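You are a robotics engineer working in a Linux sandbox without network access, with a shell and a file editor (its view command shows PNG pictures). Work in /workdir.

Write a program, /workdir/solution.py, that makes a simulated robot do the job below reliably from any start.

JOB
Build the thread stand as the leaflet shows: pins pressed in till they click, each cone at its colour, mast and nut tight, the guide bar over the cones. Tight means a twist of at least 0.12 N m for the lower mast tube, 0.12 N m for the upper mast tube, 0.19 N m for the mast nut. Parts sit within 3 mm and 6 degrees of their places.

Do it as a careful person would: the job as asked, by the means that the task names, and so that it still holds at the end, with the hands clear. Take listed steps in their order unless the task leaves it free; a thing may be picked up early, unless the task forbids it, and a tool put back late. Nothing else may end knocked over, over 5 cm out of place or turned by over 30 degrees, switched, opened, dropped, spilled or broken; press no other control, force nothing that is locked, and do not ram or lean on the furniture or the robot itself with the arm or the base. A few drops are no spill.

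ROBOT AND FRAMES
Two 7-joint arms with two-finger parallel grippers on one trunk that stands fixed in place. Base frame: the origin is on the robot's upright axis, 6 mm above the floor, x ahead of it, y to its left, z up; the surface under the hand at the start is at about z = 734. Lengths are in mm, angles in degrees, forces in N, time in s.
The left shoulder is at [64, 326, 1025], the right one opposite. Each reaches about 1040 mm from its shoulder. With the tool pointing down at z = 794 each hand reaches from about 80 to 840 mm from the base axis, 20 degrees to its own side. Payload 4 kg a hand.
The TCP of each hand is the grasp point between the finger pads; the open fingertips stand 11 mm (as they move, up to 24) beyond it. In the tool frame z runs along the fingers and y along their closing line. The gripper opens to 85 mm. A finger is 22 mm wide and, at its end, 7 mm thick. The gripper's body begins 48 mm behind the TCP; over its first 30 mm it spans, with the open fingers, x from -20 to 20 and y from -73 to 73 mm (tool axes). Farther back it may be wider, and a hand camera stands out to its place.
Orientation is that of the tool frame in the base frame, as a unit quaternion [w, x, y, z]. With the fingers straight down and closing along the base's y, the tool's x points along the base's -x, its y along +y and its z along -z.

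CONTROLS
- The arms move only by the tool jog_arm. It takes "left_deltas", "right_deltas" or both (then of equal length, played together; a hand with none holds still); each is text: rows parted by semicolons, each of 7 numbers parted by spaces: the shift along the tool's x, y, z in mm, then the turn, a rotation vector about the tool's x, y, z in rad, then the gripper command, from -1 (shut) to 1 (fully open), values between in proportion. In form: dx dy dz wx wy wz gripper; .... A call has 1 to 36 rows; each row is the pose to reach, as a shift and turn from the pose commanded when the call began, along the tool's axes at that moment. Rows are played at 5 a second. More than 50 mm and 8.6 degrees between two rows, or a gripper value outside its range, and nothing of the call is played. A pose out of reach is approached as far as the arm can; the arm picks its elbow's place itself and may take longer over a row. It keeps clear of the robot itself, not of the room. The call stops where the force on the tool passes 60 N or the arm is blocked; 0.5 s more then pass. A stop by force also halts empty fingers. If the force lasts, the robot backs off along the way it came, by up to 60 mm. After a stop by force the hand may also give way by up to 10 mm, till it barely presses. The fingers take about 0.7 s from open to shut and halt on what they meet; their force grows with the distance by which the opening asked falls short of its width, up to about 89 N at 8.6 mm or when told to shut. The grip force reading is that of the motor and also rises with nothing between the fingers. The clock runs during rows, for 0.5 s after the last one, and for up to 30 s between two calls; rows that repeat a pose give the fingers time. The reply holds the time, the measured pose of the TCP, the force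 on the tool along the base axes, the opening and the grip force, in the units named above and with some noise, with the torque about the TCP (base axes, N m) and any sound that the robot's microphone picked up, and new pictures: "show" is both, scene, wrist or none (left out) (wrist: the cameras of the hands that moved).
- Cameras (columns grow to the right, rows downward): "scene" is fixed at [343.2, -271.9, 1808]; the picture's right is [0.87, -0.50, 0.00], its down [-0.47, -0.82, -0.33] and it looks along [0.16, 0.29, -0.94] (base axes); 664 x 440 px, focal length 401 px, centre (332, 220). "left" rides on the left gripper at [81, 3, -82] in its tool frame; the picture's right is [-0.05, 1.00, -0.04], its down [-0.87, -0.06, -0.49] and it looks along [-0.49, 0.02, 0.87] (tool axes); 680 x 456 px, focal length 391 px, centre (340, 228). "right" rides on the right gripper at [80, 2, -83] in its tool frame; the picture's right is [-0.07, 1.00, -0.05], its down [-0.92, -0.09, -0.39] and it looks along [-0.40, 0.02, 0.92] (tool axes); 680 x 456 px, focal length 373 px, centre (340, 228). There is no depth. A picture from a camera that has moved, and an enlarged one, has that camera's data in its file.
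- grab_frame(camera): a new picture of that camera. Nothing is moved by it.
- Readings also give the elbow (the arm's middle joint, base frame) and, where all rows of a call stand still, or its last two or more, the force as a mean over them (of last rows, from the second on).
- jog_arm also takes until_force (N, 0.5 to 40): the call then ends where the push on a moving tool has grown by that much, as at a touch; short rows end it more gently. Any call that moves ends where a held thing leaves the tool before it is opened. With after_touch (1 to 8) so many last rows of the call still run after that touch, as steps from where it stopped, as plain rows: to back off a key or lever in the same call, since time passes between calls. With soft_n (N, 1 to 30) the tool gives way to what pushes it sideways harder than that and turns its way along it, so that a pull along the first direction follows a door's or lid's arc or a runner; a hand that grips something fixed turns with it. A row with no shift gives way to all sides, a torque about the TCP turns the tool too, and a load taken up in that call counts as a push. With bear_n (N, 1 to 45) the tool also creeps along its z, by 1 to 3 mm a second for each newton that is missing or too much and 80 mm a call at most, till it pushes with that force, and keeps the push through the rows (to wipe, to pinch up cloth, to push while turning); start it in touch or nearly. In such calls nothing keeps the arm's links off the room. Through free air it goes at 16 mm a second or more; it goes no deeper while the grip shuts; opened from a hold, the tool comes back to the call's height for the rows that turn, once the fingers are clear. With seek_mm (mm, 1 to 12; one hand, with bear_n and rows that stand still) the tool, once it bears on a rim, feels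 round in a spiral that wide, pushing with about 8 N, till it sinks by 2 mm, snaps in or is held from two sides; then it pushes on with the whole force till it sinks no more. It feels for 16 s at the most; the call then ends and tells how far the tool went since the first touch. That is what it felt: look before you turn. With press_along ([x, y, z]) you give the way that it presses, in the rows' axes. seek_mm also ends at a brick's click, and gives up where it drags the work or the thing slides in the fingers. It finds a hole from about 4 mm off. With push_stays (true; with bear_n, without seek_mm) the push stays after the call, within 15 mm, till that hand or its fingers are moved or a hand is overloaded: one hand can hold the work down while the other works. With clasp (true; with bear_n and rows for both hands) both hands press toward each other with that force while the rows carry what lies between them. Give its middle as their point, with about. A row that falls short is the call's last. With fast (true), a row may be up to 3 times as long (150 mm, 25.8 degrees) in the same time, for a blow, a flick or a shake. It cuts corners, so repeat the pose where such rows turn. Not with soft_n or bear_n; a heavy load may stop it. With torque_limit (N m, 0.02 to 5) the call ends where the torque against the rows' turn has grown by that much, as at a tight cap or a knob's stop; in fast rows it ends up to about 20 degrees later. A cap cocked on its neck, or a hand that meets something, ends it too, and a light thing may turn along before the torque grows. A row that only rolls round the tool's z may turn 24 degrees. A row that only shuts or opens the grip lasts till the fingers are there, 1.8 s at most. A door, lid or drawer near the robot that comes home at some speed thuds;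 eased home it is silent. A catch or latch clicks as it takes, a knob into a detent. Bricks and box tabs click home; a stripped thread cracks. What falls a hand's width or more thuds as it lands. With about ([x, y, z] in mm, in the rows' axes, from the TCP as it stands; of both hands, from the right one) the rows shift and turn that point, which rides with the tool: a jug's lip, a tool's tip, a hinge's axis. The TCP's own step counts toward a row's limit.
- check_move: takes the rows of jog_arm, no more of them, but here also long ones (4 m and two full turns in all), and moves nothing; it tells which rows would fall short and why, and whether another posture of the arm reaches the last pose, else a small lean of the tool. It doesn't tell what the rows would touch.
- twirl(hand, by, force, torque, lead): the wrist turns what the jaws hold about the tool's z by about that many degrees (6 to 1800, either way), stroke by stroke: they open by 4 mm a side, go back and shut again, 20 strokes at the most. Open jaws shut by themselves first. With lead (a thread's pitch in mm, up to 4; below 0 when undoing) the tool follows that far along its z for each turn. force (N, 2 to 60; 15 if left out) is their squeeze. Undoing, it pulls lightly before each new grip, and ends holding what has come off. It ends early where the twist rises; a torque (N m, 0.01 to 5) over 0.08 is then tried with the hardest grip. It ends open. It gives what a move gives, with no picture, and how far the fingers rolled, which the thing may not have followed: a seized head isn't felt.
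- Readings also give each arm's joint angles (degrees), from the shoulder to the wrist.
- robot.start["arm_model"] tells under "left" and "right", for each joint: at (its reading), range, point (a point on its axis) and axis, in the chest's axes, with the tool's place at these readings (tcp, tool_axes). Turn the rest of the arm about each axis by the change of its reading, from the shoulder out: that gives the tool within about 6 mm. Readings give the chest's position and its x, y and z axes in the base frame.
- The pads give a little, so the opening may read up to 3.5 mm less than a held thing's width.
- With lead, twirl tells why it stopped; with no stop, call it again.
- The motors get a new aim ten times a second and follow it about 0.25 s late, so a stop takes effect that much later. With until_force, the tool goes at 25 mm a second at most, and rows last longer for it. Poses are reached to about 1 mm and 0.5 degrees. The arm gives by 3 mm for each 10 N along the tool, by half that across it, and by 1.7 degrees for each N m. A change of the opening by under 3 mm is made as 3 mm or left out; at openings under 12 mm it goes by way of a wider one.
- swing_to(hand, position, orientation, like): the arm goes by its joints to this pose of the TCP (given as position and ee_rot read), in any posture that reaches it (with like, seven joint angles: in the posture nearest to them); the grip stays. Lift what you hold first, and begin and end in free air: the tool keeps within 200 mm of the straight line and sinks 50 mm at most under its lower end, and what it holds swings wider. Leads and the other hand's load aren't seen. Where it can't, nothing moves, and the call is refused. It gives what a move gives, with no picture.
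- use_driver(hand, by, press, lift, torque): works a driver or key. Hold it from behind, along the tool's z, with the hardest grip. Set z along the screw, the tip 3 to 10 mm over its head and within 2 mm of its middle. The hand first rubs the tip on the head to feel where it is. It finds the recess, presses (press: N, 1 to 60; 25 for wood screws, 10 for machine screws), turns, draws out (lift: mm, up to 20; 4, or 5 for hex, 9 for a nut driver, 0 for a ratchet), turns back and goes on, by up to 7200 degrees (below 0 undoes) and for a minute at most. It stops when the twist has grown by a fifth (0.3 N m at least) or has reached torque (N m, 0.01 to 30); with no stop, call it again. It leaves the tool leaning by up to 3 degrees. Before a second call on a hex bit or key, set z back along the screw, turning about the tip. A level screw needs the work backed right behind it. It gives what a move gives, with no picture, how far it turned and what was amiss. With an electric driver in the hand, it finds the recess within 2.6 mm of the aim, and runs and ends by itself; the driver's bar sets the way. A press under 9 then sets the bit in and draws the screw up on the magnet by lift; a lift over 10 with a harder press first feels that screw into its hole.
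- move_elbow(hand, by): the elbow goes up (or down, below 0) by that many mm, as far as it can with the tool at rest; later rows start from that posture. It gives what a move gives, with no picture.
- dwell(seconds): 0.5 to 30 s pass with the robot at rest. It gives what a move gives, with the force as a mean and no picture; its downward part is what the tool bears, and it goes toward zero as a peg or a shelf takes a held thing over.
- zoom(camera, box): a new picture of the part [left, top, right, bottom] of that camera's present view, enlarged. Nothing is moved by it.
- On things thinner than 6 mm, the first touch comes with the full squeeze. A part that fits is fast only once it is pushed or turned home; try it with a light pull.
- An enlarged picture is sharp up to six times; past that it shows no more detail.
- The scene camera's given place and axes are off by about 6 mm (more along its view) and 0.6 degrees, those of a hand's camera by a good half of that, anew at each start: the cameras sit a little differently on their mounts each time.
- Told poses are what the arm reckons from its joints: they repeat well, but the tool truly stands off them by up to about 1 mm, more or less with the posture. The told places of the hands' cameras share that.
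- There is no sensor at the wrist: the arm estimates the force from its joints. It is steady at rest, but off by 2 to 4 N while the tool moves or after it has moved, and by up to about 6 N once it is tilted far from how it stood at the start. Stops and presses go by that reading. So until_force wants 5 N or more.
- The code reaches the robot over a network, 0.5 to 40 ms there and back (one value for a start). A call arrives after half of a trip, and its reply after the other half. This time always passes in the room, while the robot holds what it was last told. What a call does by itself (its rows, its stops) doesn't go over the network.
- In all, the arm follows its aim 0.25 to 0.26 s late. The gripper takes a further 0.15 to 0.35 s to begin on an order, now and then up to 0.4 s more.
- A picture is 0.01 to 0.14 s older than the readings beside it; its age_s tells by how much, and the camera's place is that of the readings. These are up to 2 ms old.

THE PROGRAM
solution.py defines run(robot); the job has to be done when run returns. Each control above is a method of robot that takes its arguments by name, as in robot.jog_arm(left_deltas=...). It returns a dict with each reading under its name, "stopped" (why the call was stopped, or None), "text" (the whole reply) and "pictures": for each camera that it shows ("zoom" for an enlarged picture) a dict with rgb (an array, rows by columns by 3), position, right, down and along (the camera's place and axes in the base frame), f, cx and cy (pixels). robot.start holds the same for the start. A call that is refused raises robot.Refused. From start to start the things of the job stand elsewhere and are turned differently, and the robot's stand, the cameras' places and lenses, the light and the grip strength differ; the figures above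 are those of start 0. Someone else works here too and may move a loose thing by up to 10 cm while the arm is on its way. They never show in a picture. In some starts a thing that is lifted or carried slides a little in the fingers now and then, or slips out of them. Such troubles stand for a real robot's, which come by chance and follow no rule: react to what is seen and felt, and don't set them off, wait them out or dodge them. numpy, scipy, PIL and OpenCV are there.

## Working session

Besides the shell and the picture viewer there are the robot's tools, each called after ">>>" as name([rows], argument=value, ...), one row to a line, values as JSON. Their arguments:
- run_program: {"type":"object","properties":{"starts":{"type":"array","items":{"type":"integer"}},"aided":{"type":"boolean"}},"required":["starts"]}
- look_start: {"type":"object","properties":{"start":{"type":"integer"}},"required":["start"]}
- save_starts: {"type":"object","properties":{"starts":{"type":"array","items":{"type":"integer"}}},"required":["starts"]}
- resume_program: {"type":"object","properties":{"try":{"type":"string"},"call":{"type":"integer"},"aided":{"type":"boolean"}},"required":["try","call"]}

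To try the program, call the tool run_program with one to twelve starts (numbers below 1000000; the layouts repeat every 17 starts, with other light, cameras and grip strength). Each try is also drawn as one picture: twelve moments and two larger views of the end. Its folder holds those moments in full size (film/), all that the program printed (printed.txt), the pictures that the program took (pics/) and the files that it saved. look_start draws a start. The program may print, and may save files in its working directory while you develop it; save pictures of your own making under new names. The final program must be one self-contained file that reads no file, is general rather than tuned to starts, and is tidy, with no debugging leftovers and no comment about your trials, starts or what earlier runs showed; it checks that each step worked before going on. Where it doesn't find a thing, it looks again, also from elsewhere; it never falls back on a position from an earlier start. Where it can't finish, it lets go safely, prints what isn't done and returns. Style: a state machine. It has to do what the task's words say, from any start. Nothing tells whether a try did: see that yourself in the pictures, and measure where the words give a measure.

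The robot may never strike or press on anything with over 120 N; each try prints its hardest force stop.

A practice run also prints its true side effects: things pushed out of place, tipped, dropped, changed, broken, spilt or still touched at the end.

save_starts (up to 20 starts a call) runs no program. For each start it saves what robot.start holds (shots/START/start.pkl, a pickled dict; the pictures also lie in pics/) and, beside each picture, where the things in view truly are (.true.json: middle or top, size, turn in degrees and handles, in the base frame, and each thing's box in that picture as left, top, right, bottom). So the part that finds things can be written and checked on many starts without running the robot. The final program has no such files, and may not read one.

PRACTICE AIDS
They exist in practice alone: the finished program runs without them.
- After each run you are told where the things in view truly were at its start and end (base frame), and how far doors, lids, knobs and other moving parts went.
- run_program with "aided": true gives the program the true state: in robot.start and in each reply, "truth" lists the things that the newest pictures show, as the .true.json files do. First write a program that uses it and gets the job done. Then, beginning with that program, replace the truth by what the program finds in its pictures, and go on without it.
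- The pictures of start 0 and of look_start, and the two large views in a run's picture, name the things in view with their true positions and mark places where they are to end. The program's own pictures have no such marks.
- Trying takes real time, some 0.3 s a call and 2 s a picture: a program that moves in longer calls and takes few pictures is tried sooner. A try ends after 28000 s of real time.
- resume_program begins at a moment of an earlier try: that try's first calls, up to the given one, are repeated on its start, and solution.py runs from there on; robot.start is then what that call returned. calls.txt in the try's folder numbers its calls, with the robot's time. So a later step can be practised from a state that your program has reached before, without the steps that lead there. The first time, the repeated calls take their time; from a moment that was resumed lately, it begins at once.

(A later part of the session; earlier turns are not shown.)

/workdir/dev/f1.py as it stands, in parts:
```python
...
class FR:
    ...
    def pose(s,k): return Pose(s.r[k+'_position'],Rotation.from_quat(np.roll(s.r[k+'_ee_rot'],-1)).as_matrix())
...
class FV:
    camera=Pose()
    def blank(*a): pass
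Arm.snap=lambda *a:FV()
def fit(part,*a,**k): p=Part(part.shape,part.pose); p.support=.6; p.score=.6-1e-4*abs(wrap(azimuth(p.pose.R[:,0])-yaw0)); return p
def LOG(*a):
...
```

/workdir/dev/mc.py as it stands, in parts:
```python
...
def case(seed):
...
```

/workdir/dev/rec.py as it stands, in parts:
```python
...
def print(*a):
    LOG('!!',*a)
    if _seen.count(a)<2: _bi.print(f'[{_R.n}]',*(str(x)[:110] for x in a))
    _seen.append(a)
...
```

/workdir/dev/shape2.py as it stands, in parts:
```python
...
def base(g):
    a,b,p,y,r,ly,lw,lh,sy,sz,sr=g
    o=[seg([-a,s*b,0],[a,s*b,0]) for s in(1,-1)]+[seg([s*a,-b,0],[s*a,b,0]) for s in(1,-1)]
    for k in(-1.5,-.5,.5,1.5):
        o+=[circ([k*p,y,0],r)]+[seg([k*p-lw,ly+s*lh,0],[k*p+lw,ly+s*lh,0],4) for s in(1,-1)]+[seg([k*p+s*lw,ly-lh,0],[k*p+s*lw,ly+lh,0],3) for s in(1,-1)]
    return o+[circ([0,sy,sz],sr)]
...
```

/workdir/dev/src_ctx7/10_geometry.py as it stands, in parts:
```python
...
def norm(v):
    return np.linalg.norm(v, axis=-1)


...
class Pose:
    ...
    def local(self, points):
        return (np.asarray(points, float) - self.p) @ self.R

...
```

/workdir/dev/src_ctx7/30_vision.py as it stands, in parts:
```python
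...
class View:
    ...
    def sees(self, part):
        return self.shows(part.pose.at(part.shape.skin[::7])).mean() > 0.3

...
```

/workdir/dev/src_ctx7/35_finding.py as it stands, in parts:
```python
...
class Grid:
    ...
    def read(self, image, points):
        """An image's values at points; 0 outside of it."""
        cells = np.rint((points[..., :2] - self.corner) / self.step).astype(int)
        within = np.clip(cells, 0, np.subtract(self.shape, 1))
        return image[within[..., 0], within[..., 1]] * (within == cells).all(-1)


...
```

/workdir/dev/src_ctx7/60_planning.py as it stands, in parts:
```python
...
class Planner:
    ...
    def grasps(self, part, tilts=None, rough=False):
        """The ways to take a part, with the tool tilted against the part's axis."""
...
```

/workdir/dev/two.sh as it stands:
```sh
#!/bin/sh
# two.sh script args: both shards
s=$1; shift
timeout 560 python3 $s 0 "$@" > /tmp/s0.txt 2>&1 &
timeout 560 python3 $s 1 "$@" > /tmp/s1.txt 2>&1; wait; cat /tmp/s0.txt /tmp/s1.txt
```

```bash
cd /workdir; cat src/30_vision.py src/35_finding.py; cat dev/rec.py
```

```text
# ------------------------------------------------------------------ vision

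def camera_pose(picture):
    axes = np.stack([picture["right"], picture["down"], picture["along"]], 1)
    return Pose(picture["position"], Rotation.from_matrix(axes).as_matrix())


def fingertip(width):
    """How far the fingertips stand beyond the TCP at this opening."""
    return np.sqrt(57.15**2 - (width / 2 - 5.9) ** 2) - 32.85


def hand_boxes(width):
    """The hand as boxes (lowest and highest corner) in the tool's frame, the fingers first."""
    y, z = min(width, OPEN) / 2, fingertip(min(width, OPEN))
    finger = np.array([[(-11, y, z - 16), (11, y + 7.6, z)],
                       [(-11, y, z - 37), (11, y + 14, z - 16)],
                       [(-19.5, y, z - 57), (19.5, y + 33, z - 37)],
                       [(-19.5, 8 + y / 5, -48), (19.5, 56 + y / 2.5, z - 57)]])
    fingers = np.stack([finger, np.sort(finger * [1, -1, 1], 1)], 1).reshape(-1, 2, 3)
    palm, body = [(-20, -73, -78), (20, 73, -48)], [(-42, -48, -140), (42, 48, -76)]
    camera, wrist = [(40, -32, -175), (120, 32, -64)], [(-70, -50, -360), (50, 50, -95)]
    return np.vstack([fingers, [palm, body, camera, wrist]])


def corners(boxes):
    return boxes[..., list(itertools.product((0, 1), repeat=3)), range(3)]


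class View:
    """A picture from a hand's camera."""

    def __init__(self, arm, picture):
        self.arm, self.tool, self.hinges, self.width = arm, arm.told, arm.hinges, arm.width
        self.rgb, self.told = np.asarray(picture["rgb"], np.uint8), camera_pose(picture)
        self.f, self.centre = picture["f"], np.array([picture["cx"], picture["cy"]]) - 0.5
        self.size = np.array(self.rgb.shape[1::-1])
        self.place_camera()

    def place_camera(self):
        self.camera = self.arm.trued(self.told, self.hinges).nudged(self.arm.lens_error)
        self.open = np.pad(np.ones(self.size[::-1] - 8, np.uint8), 4)
        self.blank(self.arm.trued(self.tool, self.hinges), hand_boxes(self.width)[:6])

    def blank(self, tool, boxes):
        """Leaves out what a hand hides."""
        for outline in self.project(tool.at(corners(boxes + [[-1], [1]]))):
            cv2.fillConvexPoly(self.open, cv2.convexHull(outline.astype(np.int32)), 0)

    def project(self, points):
        rays = self.camera.local(points)
        return self.centre + self.f * rays[..., :2] / np.maximum(rays[..., 2:], 5)

    def rays(self, pixels):
        return unit(np.c_[(pixels - self.centre) / self.f, np.ones(len(pixels))])

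    def shows(self, points):
        u, v = np.moveaxis(np.clip(self.project(points) + 0.5, 0, self.size - 1).astype(int), -1, 0)
        return self.open[v, u] > 0

    def sees(self, part):
        return self.shows(part.pose.at(part.shape.skin[::7])).mean() > 0.3

    def smooth(self):
        return cv2.GaussianBlur(self.rgb.astype(np.float32), (0, 0), 0.8) + 25

    def grain(self):
        """The way that edges run at each pixel: a vector of their doubled angle, 0 to 1 long."""
        light = np.log(self.smooth)
        gx, gy = (cv2.Sobel(light, -1, *way, scale=0.25) for way in ((1, 0), (0, 1)))
        xx, yy, xy = dot(gx, gx), dot(gy, gy), dot(gx, gy)
        faint = 0.003 + 4 * np.quantile((xx + yy)[::4, ::4], 0.3)
        return np.dstack([xx - yy, 2 * xy]) * (self.open / (xx + yy + faint))[..., None]

    def paints(self):
        """Where each paint may be. Plain is clear of edges, white is lighter than its ground."""
        hsv = cv2.cvtColor((self.smooth - 25).clip(0, 254) / 255, cv2.COLOR_RGB2HSV)
        hsv[..., 0] = (hsv[..., 0] + 60) % 360 - 60
        masks = {paint: cv2.inRange(hsv, *bounds) & self.open for paint, bounds in PAINTS.items()}
        light = np.log(cv2.GaussianBlur(self.smooth, (0, 0), 1))
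        contrast = cv2.morphologyEx(light, cv2.MORPH_GRADIENT, np.ones((7, 7))).max(2)
        relief = cv2.morphologyEx(light[..., 2], cv2.MORPH_TOPHAT, np.ones((41, 41)))
        masks["plain"], masks["rough"] = self.open & (contrast < 0.15), self.open & (contrast > 0.15)
        masks["steel"] &= contrast > 0.1
        masks["white"] = masks["pale"] & (relief > 0.11)
        return masks

    def from_above(self, image, grid, level):
        """An image of this view laid onto the cells of a level plane."""
        plane = self.camera.R.T @ np.c_[[0, grid.step, 0], [grid.step, 0, 0],
                                        np.r_[grid.corner, level] - self.camera.p]
        lens = np.c_[[self.f, 0, 0], [0, self.f, 0], [*self.centre, 1]]
        return cv2.warpPerspective(image, lens @ plane, grid.shape[::-1],
                                   flags=cv2.WARP_INVERSE_MAP | cv2.INTER_NEAREST)

    def trace(self, part, screens=()):
        """A part's edges in this picture: points, pixels, normals and lengths."""
        edges = part.shape.edges(part.pose.local(self.camera.p)) * part.size
        points = part.pose.at(edges[:, :3] + part.shape.middle * (1 - part.size))
        pixels = self.project(points)
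        along = self.project(points + 0.1 * edges[:, 3:] @ part.pose.R.T) - pixels
        lengths = 10 * norm(along) * self.camera.local(points)[:, 2] / self.f
        for screen in screens:
            lengths = lengths * ~screen.hides(points, self.camera.p)
        return points, pixels, unit(along)[:, ::-1] * [1, -1], lengths

    def probe(self, pixels, normals, reach):
        """The nearest clear edge along each normal: how far it is, and how well it agrees."""
        count = int(np.clip(2 * reach + 2, 4, 30))
        step = max(1.0, (2 * reach + 2) / count)
        ways = np.arange(-count, count + 1) * step
        spots = pixels[:, None] + ways[:, None] * normals[:, None]
        aside = normals[:, None, ::-1] * [1, -1]
        shades = sum(sample(self.smooth, spots + k * aside) for k in (-1.2, 0, 1.2))
        slopes = norm(shades[:, 2:] - shades[:, :-2])
        a, b, c = slopes[:, :-2], slopes[:, 1:-1], slopes[:, 2:]
        peaks = (b >= a) & (b > c)
        offsets = ways[2:-2] + peaks * step * (a - c) / np.minimum(2 * (a - 2 * b + c), -1e-6)
        agree = peaks * dot(sample(self.grain, spots[:, 2:-2]), doubled(normals)[:, None]).clip(0)
        best = np.arange(len(pixels)), np.argmax(agree * b**0.3 * np.exp(-0.5 * (offsets / reach) ** 2), 1)
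        return offsets[best], agree[best]


def sample(image, pixels):
    return cv2.remap(image, np.ascontiguousarray(pixels, np.float32), None, cv2.INTER_LINEAR)


def doubled(normals):
    x, y = normals.T
    return np.c_[x * x - y * y, 2 * x * y]


def calibrate(arms, views):
    """Finds how the cameras truly sit, so that the rays to the same features meet.

    Returns the points where they meet."""
    sift = cv2.SIFT_create(900, contrastThreshold=0.015, enable_precise_upscale=True)
    features = []
    for view in views:
        keys, marks = sift.detectAndCompute(cv2.cvtColor(view.rgb, cv2.COLOR_RGB2GRAY),
                                            cv2.erode(view.open, np.ones((25, 25))))
        features.append((view.rays(np.array([key.pt for key in keys]).reshape(-1, 2)), marks))
    pairs, rays = [], []
    for i, j in itertools.combinations([k for k, f in enumerate(features) if len(f[0]) > 2], 2):
        for best, second in cv2.BFMatcher().knnMatch(features[i][1], features[j][1], 2):
            if best.distance < 0.72 * second.distance:
                pairs.append((i, j))
                rays.append((features[i][0][best.queryIdx], features[j][0][best.trainIdx]))
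    pairs, rays = np.array(pairs), np.array(rays)

    def meet(errors):
        cameras = [v.told.nudged(errors.reshape(2, 6)[arms.index(v.arm)]) for v in views]
        p, q = np.array([c.p for c in cameras])[pairs.T]
        r, s = np.einsum("nkij,nkj->kni", np.array([c.R for c in cameras])[pairs], rays)
        across = np.cross(r, s)
        far_r, far_s = (dot(np.cross(q - p, w), across) / dot(across, across) for w in (s, r))
        gaps = dot(q - p, unit(across)) / np.hypot(far_r, far_s) * views[0].f
        sound = (np.minimum(far_r, far_s) > 120) & (norm(across) > 0.15)
        return gaps, p + r * far_r[:, None], sound

    spread = np.tile([3, 3, 6, 0.35, 0.35, 0.35], 2)
    errors = np.zeros(12)
    for limit, blur in ((14, 3), (4, 1), (1.5, 0.3)):
        gaps, _, sound = meet(errors)
        keep = sound & (abs(gaps) < limit)
        pairs, rays = pairs[keep], rays[keep]
        errors = least_squares(lambda e: np.r_[meet(e)[0], 0.1 * e / spread], errors,
                               loss="cauchy", f_scale=blur, x_scale=spread).x
    for arm, error in zip(arms, errors.reshape(2, 6)):
        arm.lens_error = error
    for view in views:
        view.place_camera()
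    gaps, points, _ = meet(errors)
    return points[abs(gaps) < 0.6]


class Part:
    """A shape at a pose, and how well the pictures bear that out (0 to 1).

    Support counts all of its edges alike; the score stresses those across its length."""

    def __init__(self, shape, pose):
        self.shape, self.pose, self.size = shape, pose, 1.0
        self.support = self.score = 0.0

    def nudge(self, change, axes):
        turned = self.pose.turned(turn(axes @ change[3:6]), self.middle)
        self.pose, self.size = turned.shifted(axes @ change[:3]), self.size + change[6]

    @property
    def middle(self):
        return self.pose.at(self.shape.middle)

    @property
    def skin(self):
        return self.pose.at(self.shape.skin)

    @property
    def extent(self):
        return norm(self.shape.skin - self.shape.middle).max()

    def hides(self, points, eye):
        if not isinstance(self.shape, Lathe):
            return np.zeros(len(points), bool)
        points, rays = self.pose.local(points), unit(eye - points) @ self.pose.R
        ends = np.sort(([0.1, self.shape.length - 0.1] - points[:, 2:]) / (rays[:, 2:] + 1e-9))
        nearest = -dot(points[:, :2], rays[:, :2]) / (dot(rays[:, :2], rays[:, :2]) + 1e-9)
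        ways = np.clip(nearest, *ends.T)
        passed = points + ways[:, None] * rays
        return norm(passed[:, :2]) < self.shape.radius_at(passed[:, 2]) + 1.5

    def buries(self, other):
        """Whether a good piece of the other part would be inside this one."""
        points = self.pose.local(other.skin)
        return (isinstance(self.shape, Lathe)
                and np.mean(norm(points[:, :2]) < self.shape.radius_at(points[:, 2]) - 3) > 0.08)

    def overlaps(self, other):
        a, b = (part.pose.at(part.shape.core) for part in (self, other))
        return norm(a[:, None] - b).min() < self.shape.girth + other.shape.girth


class Misfit:
    """How far the edges in a picture lie from those of a part, in units of the reach."""

    def __init__(self, view, part, reach, screens=()):
        self.points, pixels, normals, lengths = view.trace(part, screens)
        mm = view.camera.local(self.points)[:, 2].clip(5) / view.f
        span = max(1.0, reach / np.median(mm))
        offsets, agree = view.probe(pixels, normals, span)
        self.table = np.c_[offsets / span, agree, lengths * view.shows(self.points)]
        pull = np.c_[normals, -dot(normals, pixels - view.centre) / view.f] @ view.camera.R.T
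        self.pull = pull / (mm * span)[:, None]

    def effects(self, about, axes):
        """How its edges move with a shift, a turn in degrees, and a growth of the part."""
        arms = self.points - about
        twists = np.radians(np.cross(arms, self.pull))
        return np.c_[self.pull @ axes, twists @ axes, dot(arms, self.pull)]


def settle(table, effects, moved):
    """The step that best removes the misfit, and how well each edge then fits."""
    misses, agree, lengths = table.T
    step = np.zeros_like(moved)
    for _ in range(8):
        weighted = effects.T * (agree * lengths / (1 + 3 * (misses - effects @ step) ** 2) ** 2)
        step = np.linalg.solve(weighted @ effects + np.eye(len(step)), weighted @ misses - moved)
    return step, agree * np.exp(-(misses - effects @ step) ** 2)


def fit(part, views, reaches, shift, twist=(0, 0, 0), growth=0.0, axes=np.eye(3), screens=()):
    """A copy of the part, moved till its edges lie on those in the pictures.

    It looks for edges within each of the reaches (mm) in turn. Shift and twist (along and
    about the axes) and growth tell how far off the part is likely to be."""
    part = Part(part.shape, part.pose)
    spread, moved = np.r_[shift, twist, growth], np.zeros(7)
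    views = [view for view in views if view.sees(part)]
    for reach in reaches if views else ():
        misfits = [Misfit(view, part, reach, screens) for view in views]
        effects = np.vstack([m.effects(part.middle, axes) for m in misfits]) * spread
        table = np.vstack([m.table for m in misfits])
        step, support = settle(table, effects, moved)
        across = (unit(np.vstack([m.pull for m in misfits])) @ part.pose.R @ part.shape.long_way) ** 2
        lengths = table[:, 2:] * np.c_[np.ones_like(across), across]
        shares = support @ lengths / (lengths.sum(0) + [30, 5])
        part.support, part.score = shares[0], np.sqrt(shares.prod())
        part.nudge(step * spread, axes)
        moved += step
    return part


def likeliest(parts):
    return max(parts, key=lambda part: part.score)


def refine_calibration(arms, views, parts):
    """Improves the errors of the cameras and the joints with the edges of parts that are found."""
    spread = np.r_[np.tile([1, 1, 2, 0.15, 0.15, 0.15, 0], 2), np.full(14, 0.06),
                   np.tile([2, 2, 2, 1, 1, 1, 0.005], len(parts))]
    moved = np.zeros_like(spread)
    for reach in (3, 2, 1.5, 1, 1):
        tables, effects = [], []
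        for (k, part), view in itertools.product(enumerate(parts), views):
            if view.sees(part):
                misfit, side = Misfit(view, part, reach), arms.index(view.arm)
                block = np.zeros((len(misfit.points), 4 + len(parts), 7))
                block[:, side] = -misfit.effects(view.camera.p, view.camera.R)
                for joint, (point, axis) in enumerate(view.hinges):
                    block[:, 2 + side, joint] = -misfit.effects(point, np.eye(3))[:, 3:6] @ axis
                block[:, 4 + k] = misfit.effects(part.middle, np.eye(3))
                tables.append(misfit.table)
                effects.append(block.reshape(len(block), -1) * spread)
        step, _ = settle(np.vstack(tables), np.vstack(effects), moved)
        moved += step
        changes = (step * spread).reshape(-1, 7)
        for side, arm in enumerate(arms):
            arm.lens_error += changes[side, :6]
            arm.joint_error += changes[2 + side]
        for part, change in zip(parts, changes[4:]):
            part.nudge(change, np.eye(3))
        for view in views:
            view.place_camera()


class Grid:
    """Square cells that cover a rectangle of the table."""

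    def __init__(self, corner, far_corner, step=2.0):
        self.corner, self.step = np.array(corner, float), step
        self.shape = tuple(((far_corner - self.corner) / step).astype(int).tolist())

    def points(self, cells):
        return np.pad(self.corner + self.step * cells, ((0, 0), (0, 1)))

    def near(self, points, distance):
        """The cells that lie within a distance of any of the points."""
        cells = np.zeros(self.shape, np.uint8)
        for point in points:
            row, column = np.rint((point[:2] - self.corner) / self.step).astype(int).tolist()
            cv2.circle(cells, (column, row), round(distance / self.step), 1, -1)
        return cells > 0

    def read(self, image, points):
        """An image's values at points; 0 outside of it."""
        cells = np.rint((points[..., :2] - self.corner) / self.step).astype(int)
        within = np.clip(cells, 0, np.subtract(self.shape, 1))
        return image[within[..., 0], within[..., 1]] * (within == cells).all(-1)


WORK_AREA = Grid((250, -850), (930, 750))


class Search:
    """Looks for shapes at every cell of the work area, in several pictures at once."""

    def __init__(self, views):
        self.views, self.grid, self.shares = views, WORK_AREA, {}

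    def share(self, paint, level):
        """Which share of the pictures shows this paint at each cell of a level."""
        if (paint, level) not in self.shares:
            seen, painted = np.zeros((2, *self.grid.shape), np.uint8)
            for view in self.views:
                seen += view.from_above(view.open, self.grid, level)
                painted += view.from_above(view.paints[paint], self.grid, level)
            self.shares[paint, level] = painted / np.maximum(seen, 1.5, dtype=np.float32)
        return self.shares[paint, level]

    def match(self, shape, rest, places):
        """How well the pictures' edges follow a shape's, at places near each other."""
        centre = places.mean(0)
        support, total = np.zeros((2, len(places)))
        for view in self.views:
            if not view.shows(rest.at(shape.middle) + places[::9]).any():
                continue
            points, _, normals, lengths = view.trace(Part(shape, rest.shifted(centre)))
            marks = np.searchsorted(np.cumsum(lengths), (np.arange(40) + 0.5) / 40 * lengths.sum())
            rays = (view.camera.local(points[marks]).astype(np.float32)
                    + ((places - centre) @ view.camera.R).astype(np.float32)[:, None])
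            lens = np.c_[[view.f, 0, 0], [0, view.f, 0], [*view.centre, 1], np.zeros(3)]
            pixels = cv2.perspectiveTransform(rays, lens)
            grain = sample(view.grain, pixels).reshape(len(places), -1)
            support += grain @ doubled(normals[marks]).ravel().astype(np.float32) * lengths.sum() / 40
            total += sample(view.open, pixels).sum(1) * lengths.sum() / 40
        return support / (total + 0.4 * total.max() + 1)

    def polish(self, shape, pose, flat=False):
        """The pose near the given one in which the shape matches best; if flat, on the same level."""
        shifts = np.mgrid[-4.5:5:1.5, -4.5:5:1.5, -7.5:8:2.5].reshape(3, -1).T
        if flat:
            shifts = np.mgrid[-12:13:1.0, -3:4:1.0, 0:1].reshape(3, -1).T @ turn(-UP * azimuth(pose.axis))
        dice, best = np.random.default_rng(0), -1
        for spread in (0, 0, *np.geomspace(9, 1, 16 if flat else 50)):
            trial = pose.turned(turn(dice.normal(0, spread, 3) * (UP if flat else 1)), pose.at(shape.middle))
            scores = self.match(shape, trial, shifts)
            if scores.max() > best:
                best, pose = scores.max(), trial.shifted(shifts[scores.argmax()])
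        return pose

    def guesses(self, shape, rests, count, spots, allowed=None):
        """The likeliest poses of a shape that rests in one of the given ways."""
        best, choice = np.zeros(self.grid.shape), np.zeros(self.grid.shape, int)
        for index, rest in enumerate(rests):
            cells = None
            for paint, spot in spots or shape.spots:
                spot = rest.at(spot)
                share = self.share(paint, 4 * round(spot[2] / 4))
                if cells is None:
                    cells = np.argwhere(share > 0.45) - np.rint(spot[:2] / self.grid.step).astype(int)
                    cells = cells[((cells >= 0) & (cells < self.grid.shape)).all(1)]
                cells = cells[self.grid.read(share, self.grid.points(cells) + spot) > 0.45]
            if allowed is not None:
                cells = cells[allowed[tuple(cells.T)]]
            tiles = cells // 40 @ [1, 1000]
            for tile in np.unique(tiles):
                near = cells[tiles == tile]
                scores = self.match(shape, rest, self.grid.points(near))
                better = scores > best[tuple(near.T)]
                best[tuple(near[better].T)], choice[tuple(near[better].T)] = scores[better], index
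        peaks = np.argwhere((best == ndimage.maximum_filter(best, 9)) & (best > 0.08))
        peaks = peaks[np.argsort(-best[tuple(peaks.T)])[:40 * count if shape.slim else count]]
        poses = [rests[choice[tuple(cell)]].shifted(place)
                 for cell, place in zip(peaks, self.grid.points(peaks))]
        return sorted(poses, key=lambda pose: -self.distinct(shape, pose))[:count] if shape.slim else poses

    def distinct(self, shape, pose):
        """How much better a rod matches than it would farther along, as on a board's long rim."""
        here, *beyond = self.match(shape, pose, np.outer([0, -1, 1], pose.axis * shape.length))
        return here - max(0, *beyond) * (pose.tilt > 30)


# ---- recorder (development only)
import pickle as _pk, time as _tm, builtins as _bi
cv2.setNumThreads(1)
def _pack(r):
    r=dict(r); r['pictures']={k:{**{a:b for a,b in p.items() if a!='rgb'},'png':cv2.imencode('.png',np.ascontiguousarray(p['rgb']))[1]} for k,p in (r.get('pictures') or {}).items()}; return r
class _Rec:
    def __init__(s,robot): s._r=robot; s.Refused=robot.Refused; s.start=robot.start; s.n=0; s.sim=0; s.t0=_tm.time(); s.f=open('calls.pks','wb'); s.put(('start',{},_pack(robot.start),0))
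    def put(s,x): _pk.dump(x,s.f); s.f.flush()
    def __getattr__(s,name):
        def call(**kw):
            t=_tm.time(); s.n+=1
            if s.n>1500 or t-s.t0>5700: raise RuntimeError('dev guard')
            try: r=_inject(s._r,kw) if name=='jog_arm' and _due(kw) else getattr(s._r,name)(**kw)
            except s.Refused as e: s.put((name,kw,str(e),0)); raise
            s.sim=r.get('time_s',s.sim); s.put((name,kw,_pack(r),_tm.time()-t))
            if name=='check_move' and 'every row' not in r['text']: LOG('CHECK',r['text'][-330:].replace('\n',' '))
            if r.get('heard') not in(None,'snap'): LOG('HEARD',r['heard'])
            for x in r.get('truth') or []: _T[:]=[y for y in _T if not(y['name']==x['name'] and norm(np.subtract(y['centre'],x['centre']))<12)]+[{**x,'n':s.n}]
            pass
            return r
        return call
_T=[]; _state=['']; _dropped=set(); _rng=np.random.default_rng()
def _barlog():
    b=_B.bench; st=b.kit.steps[-2]; seat=b.seat(st); far=_B.other(_B.arm).snap(seat.at(st.shape.middle)-UP*60,190)
    p=max((fit(Part(st.shape,seat*Pose(R=turn(UP*a))),[far],(5,3,2,1,1),(1,1,1),(2,2,3)) for a in range(-20,11,5)),key=lambda p:p.score)
    LOG('barlog',p.score,azimuth(seat.R.T@p.pose.R[:,0]),[(x['name'][:12],x['yaw'],x['tilt']) for x in _T if x['n']==_R.n and any(k in x['name'] for k in('guide bar','stand base','tube','nut')) and 'board' not in x['name']])
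_count=collections.Counter(); _LATE=False
def _due(kw):
    a=_B.arm; k=a.side+'_deltas'
    if not(_state[0]=='carry' and k in kw): return False
    if _LATE:
        end=a.pose.at([float(x) for x in kw[k].split(';')[-1].split()[:3]])
        if _B.stage or kw[k].count(';')<2 or norm((end-_B.place.p)[:2])>14 or _count[_B.step]+_rng.random()>_INJECT.get(_B.step.number,0): return False
        _count[_B.step]+=1; _B.step.tries=0; _B.setbacks=0; _B.step.tries=1; return True
    return kw[k].count(';')>8 and _B.step not in _dropped and (_dropped.add(_B.step) or _rng.random()<_INJECT.get(_B.step.number,0))
def _inject(rb,kw):
    k=_B.arm.side+'_deltas'; rows=kw[k].split(';'); n=int(len(rows)*_rng.uniform(.4,.95))
    if _LATE: rows+=rows[-1:]*3; n=max(3,len(rows)-int(_rng.integers(2,11)))
    rows=[r if i<n-3 else ' '.join(r.split()[:6]+[str(min(1,(_B.arm.width+14)/42.5-1))]) for i,r in enumerate(rows[:n])]
    rb.jog_arm(**{k:';'.join((rows+rows[-1:]*2)[:36])}); r=dict(rb.jog_arm(**{k:'0 0 0 0 0 0 -1'})); r['stopped']='INJECTED DROP of the '+_B.step.shape.name; return r
def LOG(*a):
    a=[f'{x:.2f}' if isinstance(x,float) else x for x in a]
    if a[0]=='>' and a[1] in('recover','choose','search','inspect'): _dump(a[1])
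    if a[0]=='search' and _B.step: a=[*a,'TRUTH',[(x['name'][:10],x['centre'],x['tilt']) for x in _T if x['n']>_R.n-16 and 'board' not in x['name'] and {'pin':'pin','cone holder':'holder','mast nut':'nut'}.get(_B.step.shape.name,_B.step.shape.name[:3]+'' if _B.step.number!=5 else _B.step.shape.name.split()[0]+' th') in x['name'] and all(norm(p.middle-x['centre'])>6 for p in _B.bench.parts())]]
    if a[0]=='>': _state[0]=a[1]
    if a[0]=='>': _bi.print(f'>{a[1]}',end=' ',file=_log,flush=True)
    else: _bi.print(f'[{_R.n} {_R.sim:.0f}/{_tm.time()-_R.t0:.0f}s]',*a,file=_log,flush=True)
def SHOW(views,parts):
    ims=[]
    for v in views:
        im=v.rgb[...,::-1].copy()
        for p in parts:
            if not v.shows(p.skin).any(): continue
            m=Misfit(v,p,.7)
            for q,(e,a,l) in zip(v.project(m.points),m.table):
                if l>0: cv2.circle(im,tuple(np.round(q*16).astype(int).tolist()),12,(0,255,0) if a*np.exp(-e*e)>.3 else (255,0,255),-1,cv2.LINE_AA,4)
        im[cv2.Canny(v.open*255,50,100)>0]=(255,255,0)
        ims.append(cv2.resize(im,(680,456)))
    if ims: cv2.imwrite(f'show{_R.n:04d}.jpg',np.hstack(ims))
_seen=[]
def print(*a):
    LOG('!!',*a)
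    if _seen.count(a)<2: _bi.print(f'[{_R.n}]',*(str(x)[:110] for x in a))
    _seen.append(a)
def _dump(tag):
    b=_B; keep=b.robot; b.robot=None
    for a in b.arms: a.robot=None
    class P(_pk.Pickler):
        def persistent_id(s,o):
            if isinstance(o,type) and globals().get(o.__name__) is o: return o.__name__
            if isinstance(o,View): return 'None'
    try: P(open(f'state{_R.n:04d}_{tag}.pkl','wb')).dump(b)
    except Exception as e: _bi.print('dump',repr(e),file=_log)
    b.robot=keep
    for a in b.arms: a.robot=keep
def run(robot):
    global _R,_log,_B
    np.set_printoptions(precision=1,suppress=True,linewidth=200,legacy='1.25')
    _R=_Rec(robot); _log=open('log.txt','w')
    _B=Builder(_R); _B.run()
```

```bash
cd /workdir; sed -i 's/^class FV:\n//' dev/f1.py; grep -n "class FV" -A3 dev/f1.py; python3 - <<'E'
s=open('dev/f1.py').read()
s=s.replace("    def blank(*a): pass\n","    def blank(*a): pass\n    def sees(*a): return True\n")
open('dev/f1.py','w').write(s)
E
dev/two.sh dev/f1.py 2>&1 | cut -c1-330
```

```text
24:class FV:
25-    camera=Pose()
26-    def blank(*a): pass
27-Arm.snap=lambda *a:FV()
The thread stand is built.
17: piL1.3 piL0.8 piL0.8 piL0.8 loR1.5 loL0.5 hoL0.3 hoL1.1 hoL0.9 hoL0.3 blR1.4 grR0.5 yeR0.3 reR0.1 upR1.4 upL0.8 guL0.5 nuL2.0 nuL0.6 sim 494s real 24s
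The thread stand is built.
20: ('drag', (15, array([-11.49,   9.64,   0.  ])), array([703.06, 203.53, 767.48])) piL1.2 piL1.1 piL0.8 piL0.8 loL2.4 loL0.4 hoL0.8 hoL1.8 hoL0.3 hoL0.1 blR3.6 grR3.0 yeL2.9 reR2.2 upR2.8 upL1.3 guL0.6 nuL2.5 nuL1.1 sim 512s real 25s
The thread stand is built.
22: piL1.1 piL0.7 piL0.7 piL0.7 loR0.4 hoL0.5 hoL0.3 hoL0.3 hoL0.3 blR0.4 grR3.8>ST grL0.2 yeR0.4 reR0.1 upR0.1 guL0.6 nuR0.8 sim 515s real 37s
The thread stand is built.
24: piL1.1 piL0.7 piL0.7 piL0.7 loR2.3 loL0.9 hoL0.2 hoL0.1 hoL0.2 hoL0.1 reL2.3 yeR1.7 grR0.6 blR0.2 upR2.0 upL1.5 guL1.3 nuL2.7 nuL1.3 sim 498s real 23s
The thread stand is built.
26: piL1.3 piL0.8 piL0.7 piL0.7 loR1.4 hoL0.6 hoL0.4 hoL0.3 hoL0.3 blR0.9 grR0.6 yeR0.8 reR0.6 upR1.2 upL0.5 guL0.4 nuL1.0 sim 472s real 25s
The thread stand is built.
28: ('drag', (65, array([-61.08,  22.23,   0.  ])), array([653.2 ,  75.62, 748.89])) piL1.6 piL0.9 piL0.7 piL0.7 loR2.2 loL0.8 hoL0.7 hoL1.3 hoL0.2 hoL1.1 blR1.4 grR0.7 yeR1.0 reR0.2 upR2.0 upL1.4 guL0.9 nuR2.7 nuL1.5 sim 522s real 22s
The thread stand is built.
30: piL1.3 piL0.8 piL0.7 piL0.7 loR1.4 loL0.4 hoL0.2 hoL0.2 hoL0.3 hoL0.2 blR3.2>ST blL0.4 grR0.8 yeR0.1 reR0.6 upR1.4 upL0.4 guL0.7 nuL1.8 nuL0.1 sim 545s real 36s
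The thread stand is built.
32: piL1.1 piL0.8 piL0.8 piL0.8 loR0.7 hoL0.5 hoL0.2 hoL0.3 hoL0.3 blR1.2 grR0.4 yeR0.2 reR0.1 upR1.1 upL0.5 guL0.3 nuL1.4 sim 484s real 26s
The thread stand is built.
19: piR2.1 piL2.5 piL1.8 piL1.7 loR0.4 hoR0.9 hoR1.4 hoR2.6 hoL1.5 blR0.5 grR4.9>ST grR0.2 yeR0.1 reR0.1 upR0.1 guL1.2>ST guR1.2 nuR0.2 sim 548s real 33s
The thread stand is built.
21: piL1.5 piL0.8 piL0.7 piL0.7 loR0.4 hoR0.9 hoL0.6 hoL0.3 hoL0.2 reR0.4 yeR0.2 grR0.1 blR0.1 upR0.1 guL0.9 nuR0.5 sim 461s real 25s
The thread stand is built.
23: piL1.1 piL0.8 piL0.8 piL0.8 loR0.4 hoL0.5 hoL0.3 hoL0.2 hoL0.2 blR0.5 grR0.2 yeR0.1 reR0.1 upR0.1 guL0.9 nuR0.5 sim 471s real 26s
The thread stand is built.
25: piL1.1 piL0.7 piL0.7 piL0.7 loR0.4 hoL0.5 hoL0.1 hoL0.1 hoL0.2 blR0.5 grR0.2 yeR0.1 reR0.1 upR0.1 guL0.5 nuR0.5 sim 456s real 23s
The thread stand is built.
27: ('drag', (np.float64(63.35430564847172), array([-51.96,  30.  ,   0.  ])), array([665.  ,  46.2 , 755.19])) piL1.5 piL1.1 piL0.8 piL0.8 loR1.7 loL0.8 hoL0.8 hoR2.0 hoL1.1 hoL0.3 blR1.5 grR0.9 yeR0.8 reR0.3 upR1.4 upL1.4 guL0.6 nuR2.2 nuL1.5 sim 529s real 23s
The thread stand is built.
29: piL1.1 piL0.7 piL0.7 piL0.7 loR1.7 loL0.5 hoL0.2 hoL0.1 hoL0.3 hoL0.2 reR1.6 yeR1.1 grR0.7 blR3.7 upR1.5 upL0.5 guL0.3 nuL0.9 sim 490s real 23s
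The thread stand is built.
31: ('drag', (40, array([-25.71,  30.64,   0.  ])), array([613.42,   9.84, 766.21])) piL1.6 piL0.9 piL0.8 piL0.9 loR1.6 loL0.6 hoL0.8 hoL1.4 hoL0.2 hoL0.1 blR1.0 grR0.4 yeR0.1 reR0.1 upR1.4 upL1.3 guL0.8 nuR2.1 nuL1.4 sim 525s real 23s
The thread stand is built.
35: piR2.1 piL1.6 piL0.8 piL0.8 loR0.4 hoR1.2 hoR2.4 hoL0.6 hoL0.1 reR0.5 yeR0.1 grR0.1 blR0.1 upR0.1 guL1.2 nuR0.6 sim 480s real 23s
```

```bash
cd /workdir; cat > dev/dg2.py <<'E'
exec(open('dev/dg.py').read().split("for f in [")[0])
seed=[41,118][int(sys.argv[1])]
s,A,B,P,st,part,on=case(seed)
print(seed,s,B.base.pose.local(part.middle),part.pose.tilt,part.middle,[norm((part.middle-a.shoulder)[:2]) for a in A])
for r in (False,True): 
    g=P.grasps(part,rough=r); print('rough',r,len(g),[(round(x.cost,1),round(180-x.pose.tilt)) for x in sorted(g,key=lambda x:x.cost)[:5]])
for x in B.kit.steps:
    if x.number==5: x.done=False
for r in (False,True): 
    g=P.grasps(part,rough=r); print('no cones rough',r,len(g),[(round(x.cost,1),round(180-x.pose.tilt)) for x in sorted(g,key=lambda x:x.cost)[:5]])
B.kit.steps[-2].done=False
for r in (False,True): 
    g=P.grasps(part,rough=r); print('no cones no bar rough',r,len(g),[(round(x.cost,1),round(180-x.pose.tilt)) for x in sorted(g,key=lambda x:x.cost)[:5]])
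for x in B.kit.steps:
    if x.number==5: x.done=True
for r in (False,True): 
    g=P.grasps(part,rough=r); print('cones, no bar rough',r,len(g),[(round(x.cost,1),round(180-x.pose.tilt)) for x in sorted(g,key=lambda x:x.cost)[:5]])
E
dev/two.sh dev/dg2.py; cat dev/ed.py
```

```text
41 28 [53.69 12.48  6.55] 180.0 [708.23  78.87 755.38] [np.float64(695.204979860937), np.float64(766.552624202124)]
rough False 0 []
rough True 0 []
no cones rough False 0 []
no cones rough True 0 []
no cones no bar rough False 0 []
no cones no bar rough True 0 []
cones, no bar rough False 0 []
cones, no bar rough True 0 []
118 24 [-26.    42.21   6.65] 179.99999999999997 [679.99 119.87 766.63] [np.float64(654.5027066466712), np.float64(766.1348855671558)]
rough False 0 []
rough True 0 []
no cones rough False 0 []
no cones rough True 0 []
no cones no bar rough False 0 []
no cones no bar rough True 0 []
cones, no bar rough False 0 []
cones, no bar rough True 0 []
import glob
def sub(a,b):
    fs=[f for f in glob.glob('/workdir/src/*.py') if a in open(f).read()]
    assert len(fs)==1 and open(fs[0]).read().count(a)==1,(a,fs)
    s=open(fs[0]).read(); open(fs[0],'w').write(s.replace(a,b))
def fn(name,new,cls=None):
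    """replace a def (up to the next def/class/blank-dedent)"""
    import ast
    hits=[]
    for f in glob.glob('/workdir/src/*.py'):
        t=ast.parse(open(f).read())
        for n in t.body:
            for m in ([n] if cls is None else [])+(n.body if isinstance(n,ast.ClassDef) and cls in(None,n.name) else []):
                if isinstance(m,(ast.FunctionDef,ast.ClassDef)) and m.name==name: hits.append((f,min([m.lineno]+[d.lineno for d in m.decorator_list]),m.end_lineno))
    assert len(hits)==1,(name,hits)
    f,a,b=hits[0]; L=open(f).read().split('\n'); new=new.strip('\n')
    L[a-1:b+(not new)]=new.split('\n') if new else []; open(f,'w').write('\n'.join(L))
```

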